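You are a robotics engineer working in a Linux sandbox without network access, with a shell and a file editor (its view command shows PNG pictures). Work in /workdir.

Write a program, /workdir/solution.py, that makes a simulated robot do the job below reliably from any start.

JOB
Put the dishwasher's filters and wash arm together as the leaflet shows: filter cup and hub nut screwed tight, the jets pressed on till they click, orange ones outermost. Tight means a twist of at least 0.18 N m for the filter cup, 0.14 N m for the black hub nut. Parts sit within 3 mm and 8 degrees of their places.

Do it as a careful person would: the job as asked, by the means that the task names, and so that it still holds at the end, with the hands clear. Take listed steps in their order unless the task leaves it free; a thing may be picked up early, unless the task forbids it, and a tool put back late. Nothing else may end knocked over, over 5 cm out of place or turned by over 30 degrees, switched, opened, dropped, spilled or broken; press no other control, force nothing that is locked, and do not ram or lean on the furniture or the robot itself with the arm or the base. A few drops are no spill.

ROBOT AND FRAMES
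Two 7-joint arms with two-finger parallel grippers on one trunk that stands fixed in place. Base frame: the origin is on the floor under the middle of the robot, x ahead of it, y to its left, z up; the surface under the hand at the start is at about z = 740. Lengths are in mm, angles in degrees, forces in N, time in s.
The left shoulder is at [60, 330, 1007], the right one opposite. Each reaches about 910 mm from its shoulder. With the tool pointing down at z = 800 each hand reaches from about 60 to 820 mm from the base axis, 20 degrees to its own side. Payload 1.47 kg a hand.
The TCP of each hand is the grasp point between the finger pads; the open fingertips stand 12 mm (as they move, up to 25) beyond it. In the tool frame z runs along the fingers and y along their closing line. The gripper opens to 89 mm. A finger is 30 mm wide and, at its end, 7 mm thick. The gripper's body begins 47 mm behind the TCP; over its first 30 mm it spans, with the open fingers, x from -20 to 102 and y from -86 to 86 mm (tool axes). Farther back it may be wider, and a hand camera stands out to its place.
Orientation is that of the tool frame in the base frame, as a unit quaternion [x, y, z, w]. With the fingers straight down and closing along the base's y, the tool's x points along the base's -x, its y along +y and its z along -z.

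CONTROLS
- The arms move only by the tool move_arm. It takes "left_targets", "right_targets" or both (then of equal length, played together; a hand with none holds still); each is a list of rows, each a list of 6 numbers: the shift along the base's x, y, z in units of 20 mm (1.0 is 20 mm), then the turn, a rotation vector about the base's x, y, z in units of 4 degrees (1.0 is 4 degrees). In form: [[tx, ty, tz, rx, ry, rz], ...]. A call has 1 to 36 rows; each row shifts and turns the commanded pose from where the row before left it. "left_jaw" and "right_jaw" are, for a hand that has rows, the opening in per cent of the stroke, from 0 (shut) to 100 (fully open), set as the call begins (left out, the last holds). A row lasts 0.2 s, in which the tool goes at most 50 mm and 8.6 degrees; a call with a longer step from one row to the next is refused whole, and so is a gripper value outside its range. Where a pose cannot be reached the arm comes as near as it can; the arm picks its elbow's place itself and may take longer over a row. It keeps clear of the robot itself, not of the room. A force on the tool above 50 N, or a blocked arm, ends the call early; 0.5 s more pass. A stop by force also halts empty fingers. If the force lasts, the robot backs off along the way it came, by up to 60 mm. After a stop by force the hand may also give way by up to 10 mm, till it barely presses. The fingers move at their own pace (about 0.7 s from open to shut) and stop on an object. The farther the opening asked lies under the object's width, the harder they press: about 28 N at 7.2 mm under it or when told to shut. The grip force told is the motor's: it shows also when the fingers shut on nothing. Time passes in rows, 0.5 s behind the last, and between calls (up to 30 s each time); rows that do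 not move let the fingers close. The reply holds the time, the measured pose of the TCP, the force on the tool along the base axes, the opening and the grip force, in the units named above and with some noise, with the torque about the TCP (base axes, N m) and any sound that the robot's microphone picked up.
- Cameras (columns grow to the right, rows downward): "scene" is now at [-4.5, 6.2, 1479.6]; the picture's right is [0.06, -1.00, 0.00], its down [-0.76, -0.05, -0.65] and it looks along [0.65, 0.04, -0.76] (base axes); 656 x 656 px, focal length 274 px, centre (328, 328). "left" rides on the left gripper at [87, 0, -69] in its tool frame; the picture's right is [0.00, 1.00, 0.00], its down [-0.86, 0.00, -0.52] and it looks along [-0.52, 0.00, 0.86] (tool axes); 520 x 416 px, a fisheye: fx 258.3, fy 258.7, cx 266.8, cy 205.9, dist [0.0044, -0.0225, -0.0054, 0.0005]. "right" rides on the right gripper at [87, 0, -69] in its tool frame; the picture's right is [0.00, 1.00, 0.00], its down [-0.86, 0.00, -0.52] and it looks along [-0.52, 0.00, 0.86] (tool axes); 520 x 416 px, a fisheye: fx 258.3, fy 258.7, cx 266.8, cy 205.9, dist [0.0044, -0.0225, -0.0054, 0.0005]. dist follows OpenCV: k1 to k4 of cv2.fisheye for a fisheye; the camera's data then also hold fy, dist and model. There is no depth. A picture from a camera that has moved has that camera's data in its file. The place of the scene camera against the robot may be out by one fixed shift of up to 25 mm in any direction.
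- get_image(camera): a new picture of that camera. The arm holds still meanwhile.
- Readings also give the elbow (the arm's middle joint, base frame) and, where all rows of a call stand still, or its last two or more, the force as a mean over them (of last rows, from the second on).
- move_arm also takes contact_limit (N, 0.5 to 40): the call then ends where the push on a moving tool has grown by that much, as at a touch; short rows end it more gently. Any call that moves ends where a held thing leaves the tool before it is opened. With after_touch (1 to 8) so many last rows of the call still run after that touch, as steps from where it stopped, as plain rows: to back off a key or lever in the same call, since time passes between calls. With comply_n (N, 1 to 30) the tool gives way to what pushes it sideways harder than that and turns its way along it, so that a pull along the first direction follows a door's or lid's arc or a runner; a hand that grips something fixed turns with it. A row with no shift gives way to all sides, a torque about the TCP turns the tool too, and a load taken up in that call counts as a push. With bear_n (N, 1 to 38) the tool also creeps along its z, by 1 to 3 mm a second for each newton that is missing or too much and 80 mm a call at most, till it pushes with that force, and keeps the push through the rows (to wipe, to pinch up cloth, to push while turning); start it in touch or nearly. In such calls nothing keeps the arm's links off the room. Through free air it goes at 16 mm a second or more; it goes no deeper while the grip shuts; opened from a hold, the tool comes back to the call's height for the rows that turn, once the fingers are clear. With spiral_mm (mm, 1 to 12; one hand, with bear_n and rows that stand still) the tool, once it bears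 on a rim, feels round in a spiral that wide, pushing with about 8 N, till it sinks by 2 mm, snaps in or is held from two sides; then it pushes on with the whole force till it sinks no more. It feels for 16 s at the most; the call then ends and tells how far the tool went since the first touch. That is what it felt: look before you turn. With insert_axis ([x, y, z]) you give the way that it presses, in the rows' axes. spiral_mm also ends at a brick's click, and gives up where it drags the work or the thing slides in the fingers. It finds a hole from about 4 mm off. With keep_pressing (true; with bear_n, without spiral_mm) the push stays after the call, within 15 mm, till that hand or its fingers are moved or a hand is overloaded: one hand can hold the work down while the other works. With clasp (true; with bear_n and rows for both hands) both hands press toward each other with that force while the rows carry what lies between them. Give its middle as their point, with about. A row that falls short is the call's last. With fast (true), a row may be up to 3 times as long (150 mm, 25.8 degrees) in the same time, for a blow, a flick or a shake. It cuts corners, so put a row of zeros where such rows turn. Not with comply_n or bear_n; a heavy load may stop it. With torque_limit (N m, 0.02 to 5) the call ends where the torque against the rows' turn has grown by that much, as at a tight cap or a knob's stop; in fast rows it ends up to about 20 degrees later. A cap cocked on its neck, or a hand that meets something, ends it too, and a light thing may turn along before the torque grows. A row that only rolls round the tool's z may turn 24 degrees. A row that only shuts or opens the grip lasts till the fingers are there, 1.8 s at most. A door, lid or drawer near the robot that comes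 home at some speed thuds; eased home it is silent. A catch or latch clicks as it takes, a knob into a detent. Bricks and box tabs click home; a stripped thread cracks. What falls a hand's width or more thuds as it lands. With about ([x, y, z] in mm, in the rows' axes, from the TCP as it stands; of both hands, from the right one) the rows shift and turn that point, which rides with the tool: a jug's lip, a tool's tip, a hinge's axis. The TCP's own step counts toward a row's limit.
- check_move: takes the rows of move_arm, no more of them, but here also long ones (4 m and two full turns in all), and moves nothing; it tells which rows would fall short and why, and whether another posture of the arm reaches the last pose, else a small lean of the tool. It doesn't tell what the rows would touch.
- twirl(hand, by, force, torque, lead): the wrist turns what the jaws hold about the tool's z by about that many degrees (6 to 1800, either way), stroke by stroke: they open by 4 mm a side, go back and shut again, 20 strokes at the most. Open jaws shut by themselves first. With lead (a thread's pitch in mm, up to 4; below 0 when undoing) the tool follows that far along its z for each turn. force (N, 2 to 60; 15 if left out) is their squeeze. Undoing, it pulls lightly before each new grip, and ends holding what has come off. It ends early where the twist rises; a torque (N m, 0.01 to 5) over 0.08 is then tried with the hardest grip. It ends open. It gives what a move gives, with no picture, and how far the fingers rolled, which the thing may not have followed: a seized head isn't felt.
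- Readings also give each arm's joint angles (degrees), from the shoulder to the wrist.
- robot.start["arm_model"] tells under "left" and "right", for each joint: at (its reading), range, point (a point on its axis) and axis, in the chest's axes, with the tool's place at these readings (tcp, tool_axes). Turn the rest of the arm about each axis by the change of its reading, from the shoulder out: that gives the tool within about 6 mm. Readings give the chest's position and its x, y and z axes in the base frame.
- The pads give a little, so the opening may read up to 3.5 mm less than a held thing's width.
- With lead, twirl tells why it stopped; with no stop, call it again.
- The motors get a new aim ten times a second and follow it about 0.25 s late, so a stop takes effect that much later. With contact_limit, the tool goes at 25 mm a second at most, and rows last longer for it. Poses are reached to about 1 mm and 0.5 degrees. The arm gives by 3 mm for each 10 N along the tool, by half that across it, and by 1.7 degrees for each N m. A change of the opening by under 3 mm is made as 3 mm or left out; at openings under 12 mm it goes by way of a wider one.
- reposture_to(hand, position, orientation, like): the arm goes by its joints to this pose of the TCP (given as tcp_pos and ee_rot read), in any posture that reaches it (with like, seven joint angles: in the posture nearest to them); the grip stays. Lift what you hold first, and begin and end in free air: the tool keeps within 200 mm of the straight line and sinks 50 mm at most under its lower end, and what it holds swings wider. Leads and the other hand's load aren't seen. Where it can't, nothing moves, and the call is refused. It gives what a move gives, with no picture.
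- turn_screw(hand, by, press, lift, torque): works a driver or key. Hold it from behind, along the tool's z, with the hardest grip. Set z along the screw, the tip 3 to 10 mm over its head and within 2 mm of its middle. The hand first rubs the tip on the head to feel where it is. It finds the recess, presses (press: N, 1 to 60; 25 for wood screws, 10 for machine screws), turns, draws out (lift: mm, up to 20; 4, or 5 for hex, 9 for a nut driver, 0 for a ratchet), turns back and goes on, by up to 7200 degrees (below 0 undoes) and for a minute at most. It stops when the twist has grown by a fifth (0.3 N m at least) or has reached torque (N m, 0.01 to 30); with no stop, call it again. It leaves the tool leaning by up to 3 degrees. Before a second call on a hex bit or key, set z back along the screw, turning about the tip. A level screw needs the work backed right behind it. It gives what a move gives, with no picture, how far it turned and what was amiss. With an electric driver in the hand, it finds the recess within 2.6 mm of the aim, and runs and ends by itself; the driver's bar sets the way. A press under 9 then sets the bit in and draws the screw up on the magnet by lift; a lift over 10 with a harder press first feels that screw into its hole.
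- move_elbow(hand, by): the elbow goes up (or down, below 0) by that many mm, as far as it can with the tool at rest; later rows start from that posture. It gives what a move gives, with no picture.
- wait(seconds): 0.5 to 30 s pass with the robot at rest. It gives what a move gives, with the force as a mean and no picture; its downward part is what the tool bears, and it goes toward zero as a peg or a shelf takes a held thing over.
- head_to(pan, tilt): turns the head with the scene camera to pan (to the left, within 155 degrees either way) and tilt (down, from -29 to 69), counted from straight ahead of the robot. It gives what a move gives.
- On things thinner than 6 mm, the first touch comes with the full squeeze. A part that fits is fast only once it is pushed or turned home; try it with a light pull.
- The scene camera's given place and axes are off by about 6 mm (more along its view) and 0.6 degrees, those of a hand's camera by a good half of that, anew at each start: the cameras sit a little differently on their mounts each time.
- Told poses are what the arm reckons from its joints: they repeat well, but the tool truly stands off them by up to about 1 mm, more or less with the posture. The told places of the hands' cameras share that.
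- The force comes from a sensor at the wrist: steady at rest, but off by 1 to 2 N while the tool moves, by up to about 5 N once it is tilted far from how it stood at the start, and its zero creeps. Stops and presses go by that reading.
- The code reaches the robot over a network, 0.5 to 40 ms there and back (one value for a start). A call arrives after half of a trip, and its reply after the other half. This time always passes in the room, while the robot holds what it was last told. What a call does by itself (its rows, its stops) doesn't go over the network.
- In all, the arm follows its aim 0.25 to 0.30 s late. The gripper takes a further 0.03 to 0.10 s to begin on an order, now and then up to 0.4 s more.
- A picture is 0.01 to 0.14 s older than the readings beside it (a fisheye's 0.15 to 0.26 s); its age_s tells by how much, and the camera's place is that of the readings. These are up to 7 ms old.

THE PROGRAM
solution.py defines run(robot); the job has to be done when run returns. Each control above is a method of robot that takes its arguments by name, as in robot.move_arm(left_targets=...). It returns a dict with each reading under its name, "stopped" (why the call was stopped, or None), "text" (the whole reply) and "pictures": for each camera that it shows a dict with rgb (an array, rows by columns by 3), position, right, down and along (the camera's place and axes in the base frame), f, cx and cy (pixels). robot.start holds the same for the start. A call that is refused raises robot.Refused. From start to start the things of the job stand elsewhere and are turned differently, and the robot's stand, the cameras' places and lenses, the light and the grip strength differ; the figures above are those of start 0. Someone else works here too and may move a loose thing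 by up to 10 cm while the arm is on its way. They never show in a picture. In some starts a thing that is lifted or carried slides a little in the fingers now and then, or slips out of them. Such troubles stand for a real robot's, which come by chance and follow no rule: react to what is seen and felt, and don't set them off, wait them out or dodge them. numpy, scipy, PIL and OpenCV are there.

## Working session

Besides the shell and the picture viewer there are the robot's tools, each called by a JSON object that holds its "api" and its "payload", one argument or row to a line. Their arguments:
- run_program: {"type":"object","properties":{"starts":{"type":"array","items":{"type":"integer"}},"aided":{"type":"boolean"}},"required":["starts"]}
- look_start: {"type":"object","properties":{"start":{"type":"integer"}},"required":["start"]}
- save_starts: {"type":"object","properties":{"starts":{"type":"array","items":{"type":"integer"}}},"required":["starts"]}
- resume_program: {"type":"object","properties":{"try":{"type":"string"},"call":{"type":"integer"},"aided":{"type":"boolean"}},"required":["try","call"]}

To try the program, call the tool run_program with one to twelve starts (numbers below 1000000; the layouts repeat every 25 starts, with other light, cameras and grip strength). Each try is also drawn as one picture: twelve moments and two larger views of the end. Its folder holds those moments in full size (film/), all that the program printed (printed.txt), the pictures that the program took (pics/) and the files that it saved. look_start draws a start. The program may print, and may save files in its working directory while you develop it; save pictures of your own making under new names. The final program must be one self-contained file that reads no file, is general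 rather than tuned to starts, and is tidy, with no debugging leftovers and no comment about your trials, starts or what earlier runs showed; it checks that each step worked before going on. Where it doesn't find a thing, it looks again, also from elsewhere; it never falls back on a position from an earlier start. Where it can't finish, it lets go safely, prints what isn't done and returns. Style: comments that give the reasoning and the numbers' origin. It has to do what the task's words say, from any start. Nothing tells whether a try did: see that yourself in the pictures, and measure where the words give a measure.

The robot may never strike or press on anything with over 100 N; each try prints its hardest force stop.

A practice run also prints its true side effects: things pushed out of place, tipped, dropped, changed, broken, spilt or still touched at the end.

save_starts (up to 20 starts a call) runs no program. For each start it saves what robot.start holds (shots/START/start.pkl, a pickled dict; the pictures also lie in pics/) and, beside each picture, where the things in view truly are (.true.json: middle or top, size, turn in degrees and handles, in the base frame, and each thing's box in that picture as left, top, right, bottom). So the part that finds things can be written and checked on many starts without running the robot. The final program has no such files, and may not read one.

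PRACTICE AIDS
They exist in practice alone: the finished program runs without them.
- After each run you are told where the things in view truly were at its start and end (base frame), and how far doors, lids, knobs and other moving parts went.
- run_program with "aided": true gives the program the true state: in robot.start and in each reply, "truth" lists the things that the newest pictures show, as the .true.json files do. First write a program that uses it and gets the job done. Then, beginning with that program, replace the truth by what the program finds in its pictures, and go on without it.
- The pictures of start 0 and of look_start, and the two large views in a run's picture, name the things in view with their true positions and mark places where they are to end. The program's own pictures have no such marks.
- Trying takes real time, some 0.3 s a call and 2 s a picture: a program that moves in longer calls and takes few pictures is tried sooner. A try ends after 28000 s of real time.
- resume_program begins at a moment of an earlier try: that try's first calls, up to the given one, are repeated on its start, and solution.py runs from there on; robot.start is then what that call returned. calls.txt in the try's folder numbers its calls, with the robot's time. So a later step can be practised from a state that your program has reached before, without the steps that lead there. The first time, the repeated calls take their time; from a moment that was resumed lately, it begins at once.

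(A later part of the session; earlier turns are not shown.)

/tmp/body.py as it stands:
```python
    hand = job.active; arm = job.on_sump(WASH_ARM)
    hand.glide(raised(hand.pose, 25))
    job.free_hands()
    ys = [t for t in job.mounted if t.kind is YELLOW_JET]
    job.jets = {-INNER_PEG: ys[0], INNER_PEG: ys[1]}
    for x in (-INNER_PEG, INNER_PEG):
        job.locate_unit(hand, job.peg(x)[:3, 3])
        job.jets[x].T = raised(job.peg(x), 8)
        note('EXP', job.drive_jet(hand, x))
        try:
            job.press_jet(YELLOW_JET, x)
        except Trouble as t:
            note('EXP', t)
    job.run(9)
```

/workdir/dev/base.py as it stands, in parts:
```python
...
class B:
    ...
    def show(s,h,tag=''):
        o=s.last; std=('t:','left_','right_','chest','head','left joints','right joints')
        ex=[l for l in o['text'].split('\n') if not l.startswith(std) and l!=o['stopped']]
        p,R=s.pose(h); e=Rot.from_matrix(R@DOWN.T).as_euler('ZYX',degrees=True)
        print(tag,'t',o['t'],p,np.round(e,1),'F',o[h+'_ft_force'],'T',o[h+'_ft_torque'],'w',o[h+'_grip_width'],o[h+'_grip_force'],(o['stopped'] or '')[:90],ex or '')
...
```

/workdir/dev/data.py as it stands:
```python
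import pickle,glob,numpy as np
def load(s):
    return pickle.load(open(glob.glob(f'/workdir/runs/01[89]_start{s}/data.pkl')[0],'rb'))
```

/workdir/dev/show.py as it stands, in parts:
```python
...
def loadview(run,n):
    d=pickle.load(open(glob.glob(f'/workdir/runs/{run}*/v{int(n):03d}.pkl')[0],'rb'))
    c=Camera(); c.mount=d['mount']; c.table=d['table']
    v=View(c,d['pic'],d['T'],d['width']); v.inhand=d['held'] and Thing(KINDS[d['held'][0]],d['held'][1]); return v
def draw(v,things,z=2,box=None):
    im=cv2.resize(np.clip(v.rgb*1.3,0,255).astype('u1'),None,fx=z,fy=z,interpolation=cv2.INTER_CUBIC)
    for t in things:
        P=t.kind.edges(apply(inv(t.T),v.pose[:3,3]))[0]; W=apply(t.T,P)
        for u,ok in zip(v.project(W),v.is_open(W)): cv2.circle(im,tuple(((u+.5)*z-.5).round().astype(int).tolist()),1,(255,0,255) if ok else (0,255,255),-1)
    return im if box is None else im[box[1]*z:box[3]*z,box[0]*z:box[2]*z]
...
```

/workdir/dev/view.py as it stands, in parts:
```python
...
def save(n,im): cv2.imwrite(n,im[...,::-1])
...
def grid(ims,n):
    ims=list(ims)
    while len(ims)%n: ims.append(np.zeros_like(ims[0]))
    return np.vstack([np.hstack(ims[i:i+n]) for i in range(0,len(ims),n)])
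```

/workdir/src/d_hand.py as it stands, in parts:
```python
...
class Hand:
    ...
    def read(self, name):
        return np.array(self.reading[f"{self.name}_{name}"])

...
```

```bash
cd /workdir && cat src/f_job.py | sed -n 1,290p
```

```text
# ---------------------------------------------------------------- the job

LOOSE_PARTS = [SCREEN, WASH_ARM, CUP, STRAINER, RING, YELLOW_JET, YELLOW_JET, ORANGE_JET, ORANGE_JET, NUT]
# Places on the sump: x, then the height of the part's foot as it passes over the rim or the
# spindle, where it comes to rest when set on, and where it ends.
Seat = collections.namedtuple("Seat", "x over rest end")
SEATS = {SCREEN: Seat(0, 112, 40, 40), CUP: Seat(WELL, 42.2, 18.2, 14), STRAINER: Seat(WELL, 54, 40, 40),
         RING: Seat(SPINDLE, 112, 74, 74), WASH_ARM: Seat(SPINDLE, 112, 82.7, 82.7),
         NUT: Seat(SPINDLE, 112, 110.9, 98.5)}
# The pitch of each thread, and the twist to tighten to: the task's least with a margin.
THREADS = {CUP: (4, 0.18 + 0.12), NUT: (2, 0.14 + 0.10)}
PLAY = 5  # the wash arm rocks by this angle on its hub, which takes an outer peg 10 mm down


class Job:
    def __init__(self, robot):
        self.hands = [Hand(robot, name, self.obstacles) for name in ("left", "right")]
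        self.sump = self.leaflet = None
        self.loose, self.mounted = [], []
        self.seen_by = None  # the hand whose pictures gave the unit's place
        self.jets = {}  # the jet on each peg
        self.tight = []  # the kinds that have been screwed tight
        self.fence = np.zeros((0, 3))
        self.table = None  # its near right and far left corner

    def things(self, without=()):
        return [t for t in [self.leaflet, self.sump, *self.mounted, *self.loose] if t and t not in without]

    def obstacles(self, without=()):
        return np.vstack([self.fence] + [apply(t.T, t.kind.skin) for t in self.things(without)])

    def use(self, hand):
        """Take the other hand out of this one's way."""
        for other in self.hands:
            if other is not hand:
                other.fly(other.rest)
        return hand

    # ---- finding things

    def sweep(self, shift=0):
        """Pictures of the whole table from 290 mm above it, where nothing is in the way."""
        views = []
        for hand, (outer, inner) in zip(self.hands, ((420, 120), (-350, -90))):
            self.use(hand).jaws(88.8)
            for x, y in ((400, outer), (640, outer), (640, inner), (400, inner)):
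                views += hand.look_round((x - shift, y + shift), 1030, (30 + shift, 150 + shift, 270 + shift))
        return views

    def get_bearings(self):
        """Learn the table, the leaflet and the cameras, then find the parts."""
        views, self.sump, self.loose = self.sweep(), None, []
        middle = at_height(np.mgrid[380:700:10, -350:420:10].reshape(2, -1).T, TABLE)
        for hand in self.hands:
            hand.camera.table = np.median(np.vstack([
                view.pick(view.shades(), view.project(middle[view.is_open(middle)]))
                for view in views if view.camera is hand.camera]), 0)
        patches = ndimage.label(ndimage.binary_opening(plan_view(views, TABLE, ["table"])[0] > 0.5, iterations=4))[0]
        cells = np.argwhere(patches == np.bincount(patches[patches > 0]).argmax())
        self.table = np.array([(XS[i], YS[j]) for i, j in (cells.min(0), cells.max(0))])
        # A wall may stand close beside the table.
        self.fence = np.array(list(itertools.product(range(90, 1100, 25), self.table[:, 1] + [-45, 45],
                                                     range(740, 1200, 25))))
        self.leaflet = next((Thing(LEAFLET, T) for T in candidates(LEAFLET, views, LEAFLET.colours)), None)
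        for kind in [SUMP] + LOOSE_PARTS:  # by colour alone, which is good enough to calibrate by
            self.loose += [Thing(kind, T) for T in candidates(kind, views, kind.colours, self.things())[:1]]
        for hand in reversed(self.hands):
            large = [t.T[:3, 3] for t in self.loose if t.kind.radius > 30] or [np.array([500, 0])]
            spot = min(large, key=hand.arm.stretch)
            views += self.use(hand).look_round(spot, 950, (30, 120, 210, 300))
            views += hand.look_round(spot, 890, (60, 150, 240, 330))
            share = fit(self.loose, [view for view in views if view.camera is hand.camera], [5, 5, 0, 0, 0, 5], camera=hand.camera)
            note("calibrated", hand.name, share, step_between(np.eye(4), hand.camera.mount))  #DBG
        self.loose = []
        self.take_stock(views)

    def take_stock(self, views):
        """Find the sump and all parts that are not on it yet; look again if one is missing."""
        wanted = list(LOOSE_PARTS)
        for thing in self.mounted:
            wanted.remove(thing.kind)
        self.loose = []
        for again in (True, False):
            self.find_sump(views)
            for kind in list(wanted):
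                thing = find(kind, views, self.things())
                if thing:
                    self.loose.append(thing)
                    wanted.remove(kind)
            if not (again and (wanted or not self.sump)):
                break
            views = views + self.sweep(45)
        note("stock", [(t.kind.name, where(t.T)) for t in self.things()], "missing", [k.name for k in wanted])  #DBG

    def find_sump(self, views):
        colours = SUMP.colours + [colour for thing in self.mounted for colour in thing.kind.colours]
        for T in candidates(SUMP, views, colours, self.things([self.sump] + self.mounted))[:3]:
            tries = [self.carried_to(T @ pose(yaw=yaw)) for yaw in (0, 180)]
            mark = min(1, len(self.mounted))  # the screen if it is on, else the sump
            shares = [fit([unit[mark]], views, ON_TABLE, others=unit[mark + 1:]) for unit in tries]
            if max(shares) > GOOD_FIT:
                T = tries[np.argmax(shares)][mark].T
                self.put_sump(T @ inv(self.mounted[0].T) @ self.sump.T if mark else T)
                return
        raise Trouble("the sump is nowhere to be seen")

    def carried_to(self, T):
        """The sump and what is on it, as they would be with the sump at T."""
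        return [Thing(SUMP, T)] + [Thing(t.kind, T @ inv(self.sump.T) @ t.T) for t in self.mounted]

    def put_sump(self, T):
        self.sump = self.sump or Thing(SUMP, T)
        for thing, moved in zip([self.sump] + self.mounted, self.carried_to(T)):
            thing.T = moved.T

    def measure(self, thing, views, slack=ON_TABLE):
        """Where the views show this thing, if it is still near its known place."""
        seen = Thing(thing.kind, thing.T)
        share = fit([seen], views, slack, others=self.things([thing]))
        note("  measure", thing.kind.name, len(views), share, where(seen.T), "change", step_between(thing.T, seen.T))  #DBG
        if share < GOOD_FIT:
            raise Lost(f"the {thing.kind.name} is not where it was")
        return seen.T

    def measure_sump(self, views):
        """The screen, once it is on, has the clearer outline; the spindle then corrects for its play."""
        if not self.mounted:
            return self.measure(self.sump, views)
        screen = self.mounted[0]
        sump, *unit = self.carried_to(self.measure(screen, views) @ inv(screen.T) @ self.sump.T)
        share = fit([sump], views, [0.5, 0.5, 0.2, 0, 0, 0.2], (2, 2), unit)
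        note("  sump", share, where(sump.T), "spindle", apply(sump.T, [SPINDLE, 0, 0]), "screen", step_between(np.eye(4), inv(sump.T) @ unit[0].T))  #DBG
        return sump.T

    def locate(self, hand, thing):
        hold = HOLDS[thing.kind]
        views = self.use(hand).look_round(apply(thing.T, [hold.x, 0, 0]), TABLE + hold.top + 65)
        if thing.kind is STRAINER:  # its bar shows only from close by
            thing.T = best_turn(STRAINER, thing.T, views)[1].T
        thing.T = self.measure(thing, views)

    # ---- taking and setting down

    def reach_round(self, thing, grasp):
        """Bring the open fingers down on both sides of the thing."""
        hand = self.use(grasp.hand)
        if grasp.cost == math.inf:
            raise Trouble(f"the {hand.name} hand cannot take the {thing.kind.name} where it is")
        hand.jaws(grasp.hold.width + OPENING)
        hand.fly(raised(grasp.T, APPROACH))
        if hand.glide(grasp.T, stride=5, contact_limit=5):
            raise Lost(f"the fingers met something on their way to the {thing.kind.name}")

    def pinch(self, thing, grasp):
        grasp.hand.jaws(0)
        grasp.hand.feel()
        if abs(grasp.hand.width - grasp.hold.width) > 3.5:
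            raise Lost(f"the fingers closed to {grasp.hand.width:.0f} mm on the {thing.kind.name}")

    def take(self, thing, grasp):
        hand = grasp.hand
        self.reach_round(thing, grasp)
        if apart(self.measure(thing, [hand.look()], [5, 5, 0, 0, 0, 2]), thing.T) > 1.5:
            raise Trouble(f"the {thing.kind.name} has been moved")
        self.pinch(thing, grasp)
        # The jaws have drawn the part into their middle and turned it square to them.
        ahead = apply(inv(hand.pose), grasp.T[:3, 3]) * [1, 0, 1]
        hand.held, hand.grip, hand.came_from = thing, inv(thing.T) @ grasp.T @ pose(*-ahead), hand.pose
        thing.T = hand.pose @ inv(hand.grip)
        note("  taken", thing.kind.name, "width", hand.width, "off", ahead)  #DBG
        hand.check_grip(hand.look())  #DBG
        hand.glide(raised(hand.pose, APPROACH), stride=8)

    def let_go(self, hand, rise=APPROACH):
        hand.held = None
        hand.jaws(hand.width + OPENING)
        hand.glide(raised(hand.pose, rise), stride=10)

    def set_down(self, hand, T):
        """Put the held thing on the table, with the tool at T."""
        hand.fly(raised(T, APPROACH))
        hand.glide(raised(T, -4), stride=3, contact_limit=4)
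        thing = hand.held
        thing.T = pose(*thing.T[:2, 3], TABLE, yaw_of(thing.T))
        self.let_go(hand)

    def spots(self, thing, margin):
        """Free places on the table for this thing, the nearest first."""
        points = self.obstacles([thing])
        low, high = self.table + [[thing.kind.radius + 30], [-thing.kind.radius - 30]]
        places = np.mgrid[max(low[0], 260):720:20, low[1]:high[1]:20].reshape(2, -1).T
        yaws = sorted(range(-180, 180, 30), key=abs)
        for x, y in sorted(places, key=lambda place: norm(place - thing.T[:2, 3])):
            for yaw in yaws:
                T = pose(x, y, TABLE, yaw_of(thing.T) + yaw)
                if gap(points, T, thing.kind.boxes) > margin:
                    yield T

    def shift(self, thing, suits):
        """Move a thing to the nearest free place that suits."""
        points = self.obstacles([thing])
        self.locate(any_grasp(self.hands, thing, points).hand, thing)
        grasp = any_grasp(self.hands, thing, points)
        grip = inv(thing.T) @ grasp.T
        for T in self.spots(thing, 25):
            if suits(T) and strain(grasp.hand, T @ grip, grasp.hold.width + OPENING, points) < 1.5:
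                note("shift", thing.kind.name, grasp.hand.name, where(thing.T), "to", where(T), "lean", 180 - tilt_of(grasp.T))  #DBG
                self.use(grasp.hand)
                self.take(thing, grasp)
                self.set_down(grasp.hand, T @ grasp.hand.grip)
                return
        raise Trouble(f"there is no free place for the {thing.kind.name}")

    # ---- the steps

    def handy(self, T):
        """Whether the unit can be built with the sump at T."""
        work = apply(T, [(SPINDLE + INNER_PEG, 0, 0), (WELL, 0, 0), (SPINDLE - OUTER_PEG, 0, 0)])
        # Beyond 650 mm the arm is too soft for pressing.
        if not any(all(300 < hand.arm.stretch(point) < 650 for point in work) for hand in self.hands):
            return False
        hub = T @ pose(SPINDLE)
        walls = self.obstacles(self.loose + [self.sump])
        if norm(walls[walls[:, 2] > TABLE + 70, :2] - hub[:2, 3], axis=1).min() < WASH_ARM.radius + 25:
            return False
        # The nut and the jets have to be taken from beside the mounted wash arm.
        late = np.array([t.T[:3, 3] for t in self.loose if t.kind in (NUT, YELLOW_JET, ORANGE_JET)]).reshape(-1, 3)
        return gap(late, hub, WASH_ARM.boxes) > 40

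    def ready_sump(self):
        if not self.handy(self.sump.T):
            self.shift(self.sump, self.handy)

    def plan(self, thing, T, seat, over):
        """The best way to take a thing from T to a seat: its cost, the grasp, the tool's turn there."""
        points, hold, plans = self.obstacles([thing]), HOLDS[thing.kind], []
        for hand in self.hands:
            # The screen has to be held the same way round at both ends; the others are symmetric.
            # A jet is pinched across the wash arm: else it could cock and spin the arm away.
            for turns in ([0], [180]) if thing.kind is SCREEN else [turns_of(thing.kind if thing.kind in SEATS else WASH_ARM)]:
                cost, turn = min((strain(hand, tool_at(seat, hold, turn), hold.width + OPENING, points, over + 20), turn)
                                 for turn in turns)
                if cost < math.inf:
                    grasp = best_grasp(hand, thing.kind, T, points, turns if thing.kind is SCREEN else None)
                    plans.append((grasp.cost + 2 * cost, grasp, turn))
        if not plans:
            raise Trouble(f"neither hand reaches the seat of the {thing.kind.name}")
        return min(plans, key=lambda plan: plan[0])

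    def fetch(self, kind, seat, over):
        """Take up a part of this kind for a seat, which has to be approached from `over` above."""
        spares = [thing for thing in self.loose if thing.kind is kind]
        if not spares:
            raise Lost(f"no {kind.name} is to be seen")
        thing = min(spares, key=lambda t: self.plan(t, t.T, seat, over)[0])
        if kind is STRAINER:
            self.locate(min(self.hands, key=lambda h: h.arm.stretch(thing.T[:3, 3])), thing)
        if self.plan(thing, thing.T, seat, over)[0] == math.inf:
            able = [hand for hand in self.hands if hand.arm.stretch(seat[:3, 3]) < 700]
            self.shift(thing, lambda T: any(330 < hand.arm.stretch(apply(T, [HOLDS[kind].x, 0, 0])) < 660 for hand in able)
                       and self.plan(thing, T, seat, over)[1].cost < 1.5)
        _, grasp, turn = self.plan(thing, thing.T, seat, over)
        note("fetch", kind.name, grasp.hand.name, "turn", turn)  #DBG
        # Each hand has its own errors, and they change with its place: it has to see the seat itself.
        if self.seen_by is not grasp.hand or kind not in SEATS:
            self.locate_unit(grasp.hand, seat[:3, 3])
        self.locate(grasp.hand, thing)
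        grasp = best_grasp(grasp.hand, kind, thing.T, self.obstacles([thing]), [turn] if kind is SCREEN else None)
        if grasp.cost == math.inf:
            raise Trouble(f"the {kind.name} lies too far for the {grasp.hand.name} hand")
        thing.T = thing.T @ pose(yaw=yaw_of(grasp.T) - yaw_of(thing.T) - turn)  # held as the seat asks
        self.take(thing, grasp)
        return grasp.hand, thing

    def hover(self, hand, T):
        """Bring the held part 6 mm over T, and see that it has not slid nor the unit been moved."""
        hand.fly(raised(T, 24) @ hand.grip)
        if hand.glide(raised(T, 6) @ hand.grip, stride=5, contact_limit=4):
            raise Trouble(f"the {hand.held.kind.name} touched too early")
        view = hand.look()
        hand.check_grip(view)
        base = self.on_sump(WASH_ARM) or self.on_sump(SCREEN) or self.sump
        share = fit([Thing(base.kind, base.T)], [view], [2, 2, 1, 0, 0, 1], (4, 3, 2), self.things([base]))
        note("  base", base.kind.name, share)  #DBG
        if share < 0.3:
            raise Trouble(f"the {base.kind.name} has moved")

    def set_on(self, kind):
```

```bash
cd /workdir && cat src/f_job.py | sed -n 290,560p; cat dev/hooks.py dev/res.py dev/show.py build.sh
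```

```text
    def set_on(self, kind):
        """Bring a part onto its seat, or onto the start of its thread, and keep hold of it."""
        seat = SEATS[kind]
        hand, thing = self.fetch(kind, self.sump.T @ pose(seat.x, 0, seat.end), seat.over - seat.end)
        rest, fall = self.sump.T @ pose(seat.x, 0, seat.rest), seat.over - seat.rest
        self.hover(hand, raised(rest, fall))
        goal = rest @ hand.grip
        hand.glide(raised(goal, -3), stride=2.5, contact_limit=4)
        short = hand.pose[2, 3] - goal[2, 3]
        note("  seated", kind.name, "short", short, "off", step_between(goal, hand.pose), "F", hand.read("ft_force"))  #DBG
        if short > 2:
            hand.glide(raised(goal, fall + 24), stride=5)
            raise Trouble(f"the {kind.name} stopped {short:.0f} mm above its seat")
        self.loose.remove(thing)
        self.mounted.append(thing)
        hand.held, thing.T = None, rest
        return hand

    def take_again(self, thing):
        """Grip a part that is on the sump already, without lifting it."""
        hand = self.nearest_hand(thing)
        thing.T = self.measure(thing, self.locate_unit(hand), [1, 1, 5, 1, 1, 0])
        grasp = best_grasp(hand, thing.kind, thing.T, self.obstacles([thing]))
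        self.reach_round(thing, grasp)
        self.pinch(thing, grasp)
        return hand

    def mount(self, kind):
        """Put a part on the sump, screw it tight if it has a thread, and see that it sits."""
        hand = None if self.on_sump(kind) else self.set_on(kind)
        thing, seat = self.on_sump(kind), SEATS[kind]
        if kind in THREADS and kind not in self.tight:
            hand = hand or self.take_again(thing)
            self.screw(hand, thing)
            self.tight.append(kind)
            thing.T = self.sump.T @ pose(seat.x, 0, seat.end)
        if hand:
            self.let_go(hand)
        views = self.locate_unit(hand or self.nearest_hand(thing))
        self.check_seat(thing, self.sump.T @ pose(seat.x, 0, seat.end), views)

    def check_seat(self, thing, seat, views):
        """The task allows 3 mm and 8 degrees; half a millimetre of that is left for the measuring."""
        seen = inv(seat) @ self.measure(thing, views, [2, 2, 2, 2, 2, 3])
        note("  CHECK", thing.kind.name, step_between(np.eye(4), seen))  #DBG
        if norm(seen[:3, 3]) > 2.5 or tilt_of(seen) > 7:
            raise Trouble(f"the {thing.kind.name} sits {norm(seen[:3, 3]):.1f} mm and {tilt_of(seen):.0f} degrees off")

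    def screw(self, hand, thing):
        """Turn the gripped part clockwise, stroke by stroke, till it is tight."""
        (pitch, tight), hold = THREADS[thing.kind], HOLDS[thing.kind]
        end = self.sump.T[2, 3] + SEATS[thing.kind].end
        start, depth, opening = hand.aim, thing.T[2, 3] - end, hold.width + 9
        points = self.obstacles([thing])
        ahead, back = free_turning(hand, raised(start, -depth), opening, points[points[:, 2] > end + hold.tips])
        note("  screw range", ahead, back)  #DBG
        if ahead + back < 30:
            raise Trouble(f"the hand has no room to turn the {thing.kind.name}")
        expected, turned, roll, snug = depth / pitch * 360, 0, 0, False
        while turned < expected + 720:
            if roll > ahead - 15:
                hand.jaws(opening)
                count = math.ceil((roll + back) / 22)
                mend = raised(start, -min(depth, pitch * turned / 360))[:3, 3] - hand.aim[:3, 3]
                hand.move([np.r_[mend, 0, 0, roll + back] / count] * count)
                hand.jaws(0)
                roll = -back
            before, fast = hand.pose, expected - 180 - turned
            if snug:
                twist = hand.tighten(tight, min(ahead - roll, 50))
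                if twist >= tight:
                    return
                snug = twist > 0.1  # else the thread had only rubbed
            else:  # a stop comes 0.25 s late, so the last half turn is slow
                stroke, stride = (min(ahead - roll, fast), 15) if fast > 15 else (min(ahead - roll, 108), 3)
                count, sink = math.ceil(stroke / stride), pitch / 360 * (turned < expected)
                snug = hand.move([np.array([0, 0, -sink, 0, 0, -1]) * stroke / count] * count, torque_limit=0.08)
                note("  stroke", round(turned), round(stroke), hand.pose[:3, 3] - start[:3, 3], hand.read("ft_force"), hand.read("ft_torque"), snug)  #DBG
            gone = (yaw_of(before) - yaw_of(hand.pose) + 15) % 360 - 15
            turned, roll = turned + max(gone, 5), roll + gone
        raise Trouble(f"the {thing.kind.name} does not come tight")

    def locate_unit(self, hand, point=None):
        """Measure the sump and the wash arm in pictures from all sides of the spindle, or of a point."""
        point = apply(self.sump.T, [SPINDLE, 0, 0]) if point is None else point
        views = self.use(hand).look_round(point, 900)
        self.put_sump(self.measure_sump(views))
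        arm = self.on_sump(WASH_ARM)
        if arm:
            tries = (Thing(WASH_ARM, arm.T @ pose(yaw=turn)) for turn in sorted(range(-88, 90, 4), key=abs))
            seen = next((t for t in tries if fit([t], views, [1, 1, 1, 1, 1, 10], others=self.things([arm])) > 0.7), None)
            if not seen:
                raise Lost("the wash arm is not to be seen on the spindle")
            note("  arm", where(seen.T), step_between(arm.T, seen.T))  #DBG
            self.put_arm(seen.T)
        self.seen_by = hand
        return views

    def put_arm(self, T):
        moved = T @ inv(self.on_sump(WASH_ARM).T)
        for thing in self.mounted:
            if thing.kind in (WASH_ARM, YELLOW_JET, ORANGE_JET):
                thing.T = moved @ thing.T

    def on_sump(self, kind):
        return next((thing for thing in self.mounted if thing.kind is kind), None)

    def nearest_hand(self, thing):
        return min(self.hands, key=lambda hand: abs(hand.arm.stretch(thing.T[:3, 3]) - 450))

    def line_up(self, end, within=2):
        """Turn the wash arm along the sump, with this end (1 or -1 on its x) over the well."""
        arm, hold = self.on_sump(WASH_ARM), HOLDS[WASH_ARM]
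        hand, opening = self.nearest_hand(arm), hold.width + OPENING
        if not self.seen_by:
            self.locate_unit(hand)
        for _ in range(5):
            # A half turn goes clockwise, the way that cannot undo the nut.
            turn = wrap(yaw_of(self.sump.T) + 90 * (1 + end) - yaw_of(arm.T) + 60) - 60
            if abs(turn) < within:
                return
            points, options = self.obstacles([arm]), []
            for grasp in (best_grasp(hand, WASH_ARM, arm.T, points, [way]) for way in (0, 180)):
                if grasp.cost < math.inf:
                    ahead, back = free_turning(hand, grasp.T, opening, self.obstacles([arm, *self.jets.values()]))
                    options.append((float(np.clip(turn, -ahead, back)), grasp))
            turn, grasp = max(options, key=lambda option: abs(option[0]), default=(0, None))
            if not turn:
                raise Trouble("the hand cannot turn the wash arm")
            self.reach_round(arm, grasp)
            self.pinch(arm, grasp)
            count = math.ceil(abs(turn) / 10)
            hand.move([[0, 0, 0, 0, 0, turn / count]] * count)
            self.put_arm(arm.T @ pose(yaw=yaw_of(hand.pose) - yaw_of(grasp.T)))
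            self.let_go(hand)
            self.locate_unit(hand)
        raise Trouble("the wash arm does not stay in line")

    def peg(self, x):
        """The seat of the jet at x on the wash arm."""
        return self.on_sump(WASH_ARM).T @ pose(x, 0, 14)

    def rocked(self, x, tilt):
        """How the wash arm moves when the peg at x is pushed down."""
        hub = self.on_sump(WASH_ARM).T @ pose(z=7)
        return hub @ pose(pitch=np.sign(x) * tilt) @ inv(hub)

    def rock_down(self, hand, x, touch):
        """Come down to the pose `touch` over a peg, then follow that peg till it bears."""
        hand.heard = ""
        for tilt in range(PLAY + 4):
            if hand.glide(self.rocked(x, tilt) @ touch, stride=3, contact_limit=6) or hand.feel() > 2.5:
                note("  rock", tilt, hand.read("ft_force"))  #DBG
                return
        hand.glide(raised(touch, APPROACH), stride=5)
        raise Trouble("the peg is not where it was")

    def start_jet(self, kind, x):
        """Set a jet on a peg, and press it as hard as the grip allows: it slides from 21 N on."""
        hand, thing = self.fetch(kind, self.peg(x), 9)
        self.hover(hand, raised(self.peg(x), 9))
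        checkpoint(self, f"press{x:.0f}", hand)  #DBG
        touch = raised(self.peg(x), 7.5) @ hand.grip
        self.rock_down(hand, x, touch)
        hand.press(9)
        # By now a jet that has found its peg stands at most 0.6 mm above this pose, one on its rim 2 mm.
        proud = (hand.pose - self.rocked(x, PLAY) @ touch)[2, 3]
        note("  proud", proud, hand.read("ft_force"))  #DBG
        clicked = proud < 1.3 and hand.press(18)
        hand.ease()
        if proud >= 1.3:
            hand.glide(raised(touch, APPROACH), stride=5)
            raise Trouble(f"the {kind.name} missed its peg")
        self.loose.remove(thing)
        self.mounted.append(thing)
        self.jets[x], thing.T = thing, raised(self.peg(x), 0 if clicked else 4)
        self.let_go(hand)
        return clicked

    def drive_jet(self, hand, x):
        """Press on a jet's top with the shut fingertips."""
        jet, points = self.jets[x], self.obstacles([self.jets[x]])
        top = self.peg(x) @ pose(z=(jet.T - self.peg(x))[2, 3] + HOLDS[jet.kind].top + fingertip(0))
        touch = min((top @ tool(0, 0, 0, turn) for turn in range(0, 360, 30)),
                    key=lambda T: strain(hand, raised(T, -5), 0, points))
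        hand.jaws(0)
        hand.fly(raised(touch, APPROACH))
        self.rock_down(hand, x, touch)
        clicked = hand.press(36)
        hand.ease()
        hand.glide(raised(hand.pose, APPROACH), stride=5)
        hand.jaws(40)
        jet.T = self.peg(x) if clicked else jet.T
        return clicked

    def press_jet(self, kind, x):
        """Press a jet onto the wash arm's peg at x till it clicks, and see that it sits."""
        self.line_up(np.sign(x) if kind is ORANGE_JET else -1, 10)
        clicked = x not in self.jets and self.start_jet(kind, x)
        jet = self.jets[x]
        hand = self.nearest_hand(jet)
        for last in (False, True):
            views = self.locate_unit(hand, self.peg(x)[:3, 3])
            jet.T = self.measure(jet, views, [2, 2, 4, 5, 5, 0])
            # Short of its click a jet stands 3 mm high.
            if (clicked or last) and (jet.T - self.peg(x))[2, 3] < 1.2:
                return self.check_seat(jet, self.peg(x), views)
            clicked = not last and self.drive_jet(hand, x)
        raise Trouble(f"the {kind.name} does not go home")

    def persist(self, step, *arguments):
        """Carry out a step; where it goes wrong, free the hands, look again and repeat it."""
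        lost = False
        for _ in range(4):
            try:
                self.free_hands()
                if lost and step != self.park:
                    self.take_stock(self.sweep())
                return step(*arguments)
            except Trouble as trouble:
                print(f"Trying again: {trouble}.")
                note("TROUBLE", trouble)  #DBG
                lost, self.seen_by = isinstance(trouble, Lost), None
        raise Trouble("it went wrong too often")

    def free_hands(self):
        for hand in self.hands:
            if hand.held:
                self.set_down(hand, hand.came_from)
            elif hand.room(hand.pose, hand.width, self.obstacles()) < 20:
                self.let_go(hand, 45)

    def park(self):
        for hand in self.hands:
            hand.fly(hand.rest)

    def steps(self):
        """The leaflet's order."""
        return [("find the parts", self.get_bearings), ("place the sump", self.ready_sump),
                *[(f"mount the {kind.name}", self.mount, kind) for kind in SEATS],
                ("press on the first yellow jet", self.press_jet, YELLOW_JET, -INNER_PEG),
                ("press on the second yellow jet", self.press_jet, YELLOW_JET, INNER_PEG),
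                ("press on the first orange jet", self.press_jet, ORANGE_JET, -OUTER_PEG),
                ("press on the second orange jet", self.press_jet, ORANGE_JET, OUTER_PEG),
                ("turn the wash arm along the sump", self.line_up, 1)]

    def run(self, steps):
        try:
            while steps:
                checkpoint(self, f"{13 - len(steps)}")  #DBG
                self.persist(*steps[0][1:])
                steps.pop(0)
            print("The unit is put together.")
        except Trouble as trouble:
            print(f"Giving up, as {trouble}. Still to do: {', '.join(step[0] for step in steps)}.")
        try:
            self.persist(self.park)
        except Trouble as trouble:
            print(f"The hands are not parked, as {trouble}.")


def run(robot):
    job = Job(robot)
    job.run(job.steps())


import pickle, time
np.set_printoptions(suppress=True, linewidth=220, precision=2)
_log = open('log.txt', 'w'); _trace = open('trace.txt', 'w'); _state = dict(t=0, n=0, pics=[])
def _fmt(a):
    if isinstance(a, (float, np.floating)): return f'{a:.2f}'
    return str(a)
def note(*a):
    line = f"{_state['t']:6.1f} " + ' '.join(map(_fmt, a))
    for f in (_log, _trace): print(line, file=f, flush=True)
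def where(T): return f'({T[0,3]:.1f},{T[1,3]:.1f},{T[2,3]:.1f};{yaw_of(T):.1f})'
def trace(hand, control, arguments):
    r = hand.reading; _state['t'] = r['t']
    a = {k: (np.round(np.sum(v, 0) * [20, 20, 20, 4, 4, 4], 1).tolist() if k.endswith('targets') else v) for k, v in arguments.items() if k not in ('hand', 'like', 'orientation', 'position')}
    print(f"{r['t']:6.1f}   > {hand.name[0]} {control[:4]} {list(a.values())} {where(hand.pose)} e{(hand.pose - hand.aim)[:3, 3].round(1).tolist()} F{hand.read('ft_force').tolist()} T{hand.read('ft_torque').tolist()} w{hand.width} {(r['stopped'] or '')[:70]} {r.get('heard') or ''}", file=_trace, flush=True)
    if r.get('heard'): note('HEARD', r['heard'])
def trace_press(h): print('         press', h.read('ft_force'), h.read('tcp_pos'), h.heard, file=_trace)
def keep(hand, picture):
    _state['n'] += 1
    print(f"         pic {_state['n']}", file=_trace)
    pickle.dump(dict(hand=hand.name, pic=picture, T=hand.pose, width=hand.width, mount=hand.camera.mount, table=hand.camera.table, held=hand.held and (hand.held.kind.name, hand.held.T), t=_state['t']), open(f"v{_state['n']:03d}.pkl", 'wb'))
_KINDS = {k.name: k for k in [SUMP, LEAFLET] + LOOSE_PARTS}
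def checkpoint(job, name, hand=None):
    note('CHECKPOINT', name)
    if not job.sump: return
    pack = lambda ts: [(t.kind.name, t.T) for t in ts if t]
    pickle.dump(dict(fixed=pack([job.sump, job.leaflet]), loose=pack(job.loose), mounted=pack(job.mounted), fence=job.fence, jets={x: job.mounted.index(t) for x, t in job.jets.items()}, tight=[k.name for k in job.tight], table=job.table,
        cams=[(h.camera.mount, h.camera.table) for h in job.hands], model=job.hands[0].robot.start['arm_model'], t=_state['t'], hand=hand and (job.hands.index(hand), job.loose.index(hand.held), hand.grip, hand.came_from)), open(f"cp_{name.split()[-1]}.pkl", 'wb'))
def restore(robot, path):
    d = pickle.load(open(path, 'rb')); robot.start['arm_model'] = d['model']; job = Job(robot)
    un = lambda ts: [Thing(_KINDS[n], T) for n, T in ts]
    job.sump, job.leaflet = un(d['fixed']); job.loose = un(d['loose']); job.mounted = un(d['mounted']); job.fence = d['fence']; job.table = d['table']; job.jets = {x: job.mounted[i] for x, i in d.get('jets', {}).items()}; job.tight = [_KINDS[n] for n in d.get('tight', [])]
    for h, (m, t) in zip(job.hands, d['cams']): h.camera.mount = m; h.camera.table = t
    if d['hand']:
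        h = job.active = job.hands[d['hand'][0]]; h.held = job.loose[d['hand'][1]]; h.grip, h.came_from = d['hand'][2:]
    return job
"""res.py RUN CP [body.py]: build a solution.py that goes on from a checkpoint; prints the call number."""
import sys, glob, pickle, subprocess
run = glob.glob(f'/workdir/runs/{sys.argv[1]}_*')[0]; cp = sys.argv[2]
path = f'{run}/cp_{cp}.pkl'
t = pickle.load(open(path, 'rb'))['t']
calls = [l.split() for l in open(f'{run}/calls.txt') if l.split() and l.split()[0].isdigit()]
near = [c for c in calls if abs(float(c[1]) - t) < 0.06 and c[3] != 'get_image'] or [min(calls, key=lambda c: abs(float(c[1]) - t))]
print(run.split('/')[-1], 'call', near[-1], 't', t)
body = open(sys.argv[3]).read() if len(sys.argv) > 3 and sys.argv[3].endswith('.py') else f"    job.run(job.steps()[{sys.argv[3] if len(sys.argv) > 3 else cp}:])\n"
open('/tmp/extra.py', 'w').write(f"\n\ndef run(robot):\n    job = restore(robot, '{path}')\n{body}")
subprocess.run(['/workdir/build.sh', '/tmp/extra.py'])
# show.py run n [n...] : pictures with held part's model edges
exec(open('/workdir/dev/lib.py').read())
import glob
KINDS={k.name:k for k in list(NAMES.values())+[YELLOW_JET,ORANGE_JET]}
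def loadview(run,n):
    d=pickle.load(open(glob.glob(f'/workdir/runs/{run}*/v{int(n):03d}.pkl')[0],'rb'))
    c=Camera(); c.mount=d['mount']; c.table=d['table']
    v=View(c,d['pic'],d['T'],d['width']); v.inhand=d['held'] and Thing(KINDS[d['held'][0]],d['held'][1]); return v
def draw(v,things,z=2,box=None):
    im=cv2.resize(np.clip(v.rgb*1.3,0,255).astype('u1'),None,fx=z,fy=z,interpolation=cv2.INTER_CUBIC)
    for t in things:
        P=t.kind.edges(apply(inv(t.T),v.pose[:3,3]))[0]; W=apply(t.T,P)
        for u,ok in zip(v.project(W),v.is_open(W)): cv2.circle(im,tuple(((u+.5)*z-.5).round().astype(int).tolist()),1,(255,0,255) if ok else (0,255,255),-1)
    return im if box is None else im[box[1]*z:box[3]*z,box[0]*z:box[2]*z]
if __name__=='__main__':
    vs=[loadview(sys.argv[1],n) for n in sys.argv[2:]]
    save('/tmp/a.png',grid([draw(v,[v.inhand] if v.inhand else [],2 if len(vs)<5 else 1) for v in vs],2 if len(vs)<5 else 4))
#!/bin/bash
# build.sh [final | extra.py]
cd /workdir
if [ "$1" = final ]; then cat src/[a-z]_*.py | grep -v '#DBG$' > solution.py; else cat src/[a-z]_*.py dev/hooks.py $1 > solution.py; fi
python -m py_compile solution.py
```

```bash
cd /workdir && cat dev/lib.py; tail -40 runs/030_start14/log.txt | cut -c1-200; ls runs/030_start14 | grep -v '^v' 
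```

```text
import sys; sys.path.insert(0,'/workdir/dev')
for f in ('a_geom','b_parts','c_vision'): exec(compile(open(f'/workdir/src/{f}.py').read(),f,'exec'))
import data,time,pickle
from view import save,grid
np.set_printoptions(suppress=True,linewidth=200,precision=2)
NAMES={'sump':SUMP,'screen':SCREEN,'cup':CUP,'strainer':STRAINER,'ring':RING,'arm':WASH_ARM,'nut':NUT,'leaflet':LEAFLET}
def truths(ts):
    out=[]
    for t in ts:
        n=t['name']; k=NAMES.get(n.split()[-1]) or (YELLOW_JET if 'yellow' in n else ORANGE_JET)
        T=pose(*t['centre'][:2],t['foot_top_z'][0],t['yaw'])
        if k is SUMP: T=T@pose(-11.7)
        if k is LEAFLET: T=T@pose(yaw=90)@pose(-96.5)
        out.append(Thing(k,T))
    return out
def survey(s):
    d=data.load(s); cams={'left':Camera(),'right':Camera()}
    vs=[]
    for v in d['views']:
        w=View(cams[v['hand']],v['pic'],v['T'],v['width']); w.tag=v['tag']; w.hand=v['hand']; vs.append(w)
    P=at_height(np.mgrid[380:700:10,-350:420:10].reshape(2,-1).T,TABLE)
    for h,c in cams.items():
        c.table=np.median(np.vstack([v.pick(v.shades(),v.project(P[v.is_open(P)])) for v in vs if v.hand==h and v.tag=='survey']),0)
    return d,cams,vs
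 879.5   measure yellow jet 1 0.85 (576.4,-74.3,739.3;-72.8) change [-0.41  0.39 -0.    0.    0.   -0.  ]
 881.7   taken yellow jet width 17.60 off [-0.3   0.    0.25]
 882.7   inhand yellow jet 0.38 across 0.84 [-0.38  0.83  0.25] [ 0.72  0.31 -0.07]
 890.0   inhand yellow jet 0.53 across 0.58 [-1.24  0.37  0.61] [ 1.19 -0.75  0.13]
 890.0   base wash arm 0.90
 890.0 CHECKPOINT press62
 900.9   rock 5 [-0.5  0.   3.5]
 904.2   proud 0.66 [-3.3 -2.2  9.3]
 932.9   measure screen 3 1.00 (443.7,-31.9,780.5;35.6) change [-0.99 -0.01 -0.2   0.    0.   -0.09]
 932.9   sump 0.72 (443.6,-31.6,740.5;35.5) spindle [455.81 -22.9  740.52] screen [-0.06 -0.28 40.02 -0.    0.    0.03]
 932.9   arm (456.6,-22.6,823.3;34.8) [ 0.19 -0.44  0.49 -1.01 -0.75  0.03]
 932.9   measure yellow jet 3 0.48 (509.5,14.3,840.5;34.8) change [ 1.75  1.06 -0.74 -0.47 -0.28 -0.03]
 932.9 TROUBLE the yellow jet is not where it was
1027.9 stock [('leaflet', '(792.0,-47.0,740.0;0.0)'), ('sump', '(444.3,-32.0,740.6;35.8)'), ('screen', '(444.3,-32.0,780.6;35.8)'), ('filter cup', '(414.3,-53.6,754.6;35.8)'), ('strainer', '(414.3,-53
1041.0   measure screen 3 0.99 (444.5,-32.0,780.2;35.7) change [ 0.23  0.   -0.39 -0.    0.   -0.11]
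1041.0   sump 0.93 (444.9,-31.6,740.2;35.6) spindle [457.1  -22.84 740.21] screen [-0.56 -0.1  40.01 -0.   -0.    0.06]
1041.0   arm (456.9,-22.9,822.7;34.8) [-1.04 -0.31 -0.24  0.23  0.23 -0.11]
1060.0   measure screen 3 1.00 (443.9,-31.9,780.4;35.8) change [-1.   -0.36  0.15  0.   -0.    0.11]
1060.0   sump 0.65 (443.9,-31.6,740.4;35.7) spindle [456.03 -22.85 740.38] screen [-0.16 -0.3  39.98 -0.    0.    0.03]
1060.0   arm (456.7,-22.7,823.5;34.8) [ 0.92  0.21  0.53 -0.23 -0.17 -0.03]
1060.0   measure yellow jet 3 0.36 (509.3,13.8,841.9;34.9) change [1.5  0.64 0.56 0.06 0.64 0.  ]
1060.0 TROUBLE the yellow jet is not where it was
1153.8 stock [('leaflet', '(792.0,-47.0,740.0;0.0)'), ('sump', '(444.3,-31.9,740.5;35.8)'), ('screen', '(444.3,-31.9,780.5;35.8)'), ('filter cup', '(414.2,-53.5,754.5;35.8)'), ('strainer', '(414.2,-53
1166.5   measure screen 3 0.99 (444.5,-32.0,780.3;35.7) change [ 0.25 -0.15 -0.22 -0.    0.   -0.12]
1166.5   sump 0.91 (444.9,-31.5,740.3;35.6) spindle [457.09 -22.78 740.32] screen [-0.62 -0.18 40.    0.   -0.    0.02]
1166.5   arm (456.8,-23.0,822.7;34.8) [-1.01 -0.36 -0.67  0.2   0.14  0.03]
1185.6   measure screen 3 1.00 (444.1,-31.8,780.5;35.7) change [-0.83 -0.27  0.2  -0.   -0.    0.07]
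1185.6   sump 0.64 (444.1,-31.5,740.5;35.7) spindle [456.25 -22.79 740.52] screen [-0.14 -0.2  39.99 -0.    0.    0.01]
1185.6   arm (456.9,-22.6,823.5;34.9) [ 0.93  0.39  0.59 -0.17 -0.03 -0.  ]
1185.6   measure yellow jet 3 0.44 (509.1,13.5,842.4;34.8) change [ 1.13  0.25  1.09 -0.57 -0.64 -0.06]
1185.6 TROUBLE the yellow jet is not where it was
1281.7 stock [('leaflet', '(792.0,-47.0,740.0;0.0)'), ('sump', '(444.3,-32.0,740.4;35.8)'), ('screen', '(444.3,-32.0,780.4;35.8)'), ('filter cup', '(414.3,-53.6,754.4;35.8)'), ('strainer', '(414.3,-53
1294.4   measure screen 3 0.98 (444.4,-32.0,780.4;35.6) change [ 0.09 -0.05 -0.03 -0.   -0.   -0.17]
1294.4   sump 0.85 (444.8,-31.6,740.4;35.6) spindle [456.95 -22.85 740.37] screen [-0.59 -0.15 39.99 -0.   -0.    0.02]
1294.4   arm (456.6,-22.9,823.0;34.8) [-0.98 -0.24 -0.33  0.85  0.46 -0.01]
1313.4   measure screen 3 1.00 (443.7,-31.9,780.5;35.5) change [-1.05 -0.33  0.08  0.    0.   -0.12]
1313.4   sump 0.64 (443.6,-31.6,740.5;35.5) spindle [455.85 -22.91 740.45] screen [-0.12 -0.27 40.   -0.    0.    0.  ]
1313.4   arm (456.3,-22.7,823.2;34.7) [ 0.81  0.2   0.12 -0.65 -0.58  0.08]
1313.4   measure yellow jet 3 0.46 (509.5,14.2,840.6;34.7) change [ 2.07  1.27 -0.7  -1.26 -0.01 -0.02]
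1313.4 TROUBLE the yellow jet is not where it was
calls.txt
cp_1.pkl
cp_2.pkl
cp_3.pkl
cp_4.pkl
cp_5.pkl
cp_6.pkl
cp_7.pkl
cp_8.pkl
cp_9.pkl
cp_press-62.pkl
cp_press62.pkl
film
film.png
log.txt
pics
printed.txt
solution.py
trace.txt
```

```bash
cd /workdir && cat > /tmp/s.py <<'E'
__name__='x'
exec(open('/workdir/dev/show.py').read())
vs=[loadview('030_start14',n) for n in (133,134,135)]
save('/tmp/a.png',grid([draw(v,[],2,(130,60,400,330)) for v in vs],3))
vs=[loadview('030_start0',n) for n in (223,224,225,226,259,260,261,262)]
save('/tmp/b.png',grid([draw(v,[],2,(170,100,370,330)) for v in vs],4))
E
python /tmp/s.py
```

```text
(no output)
```

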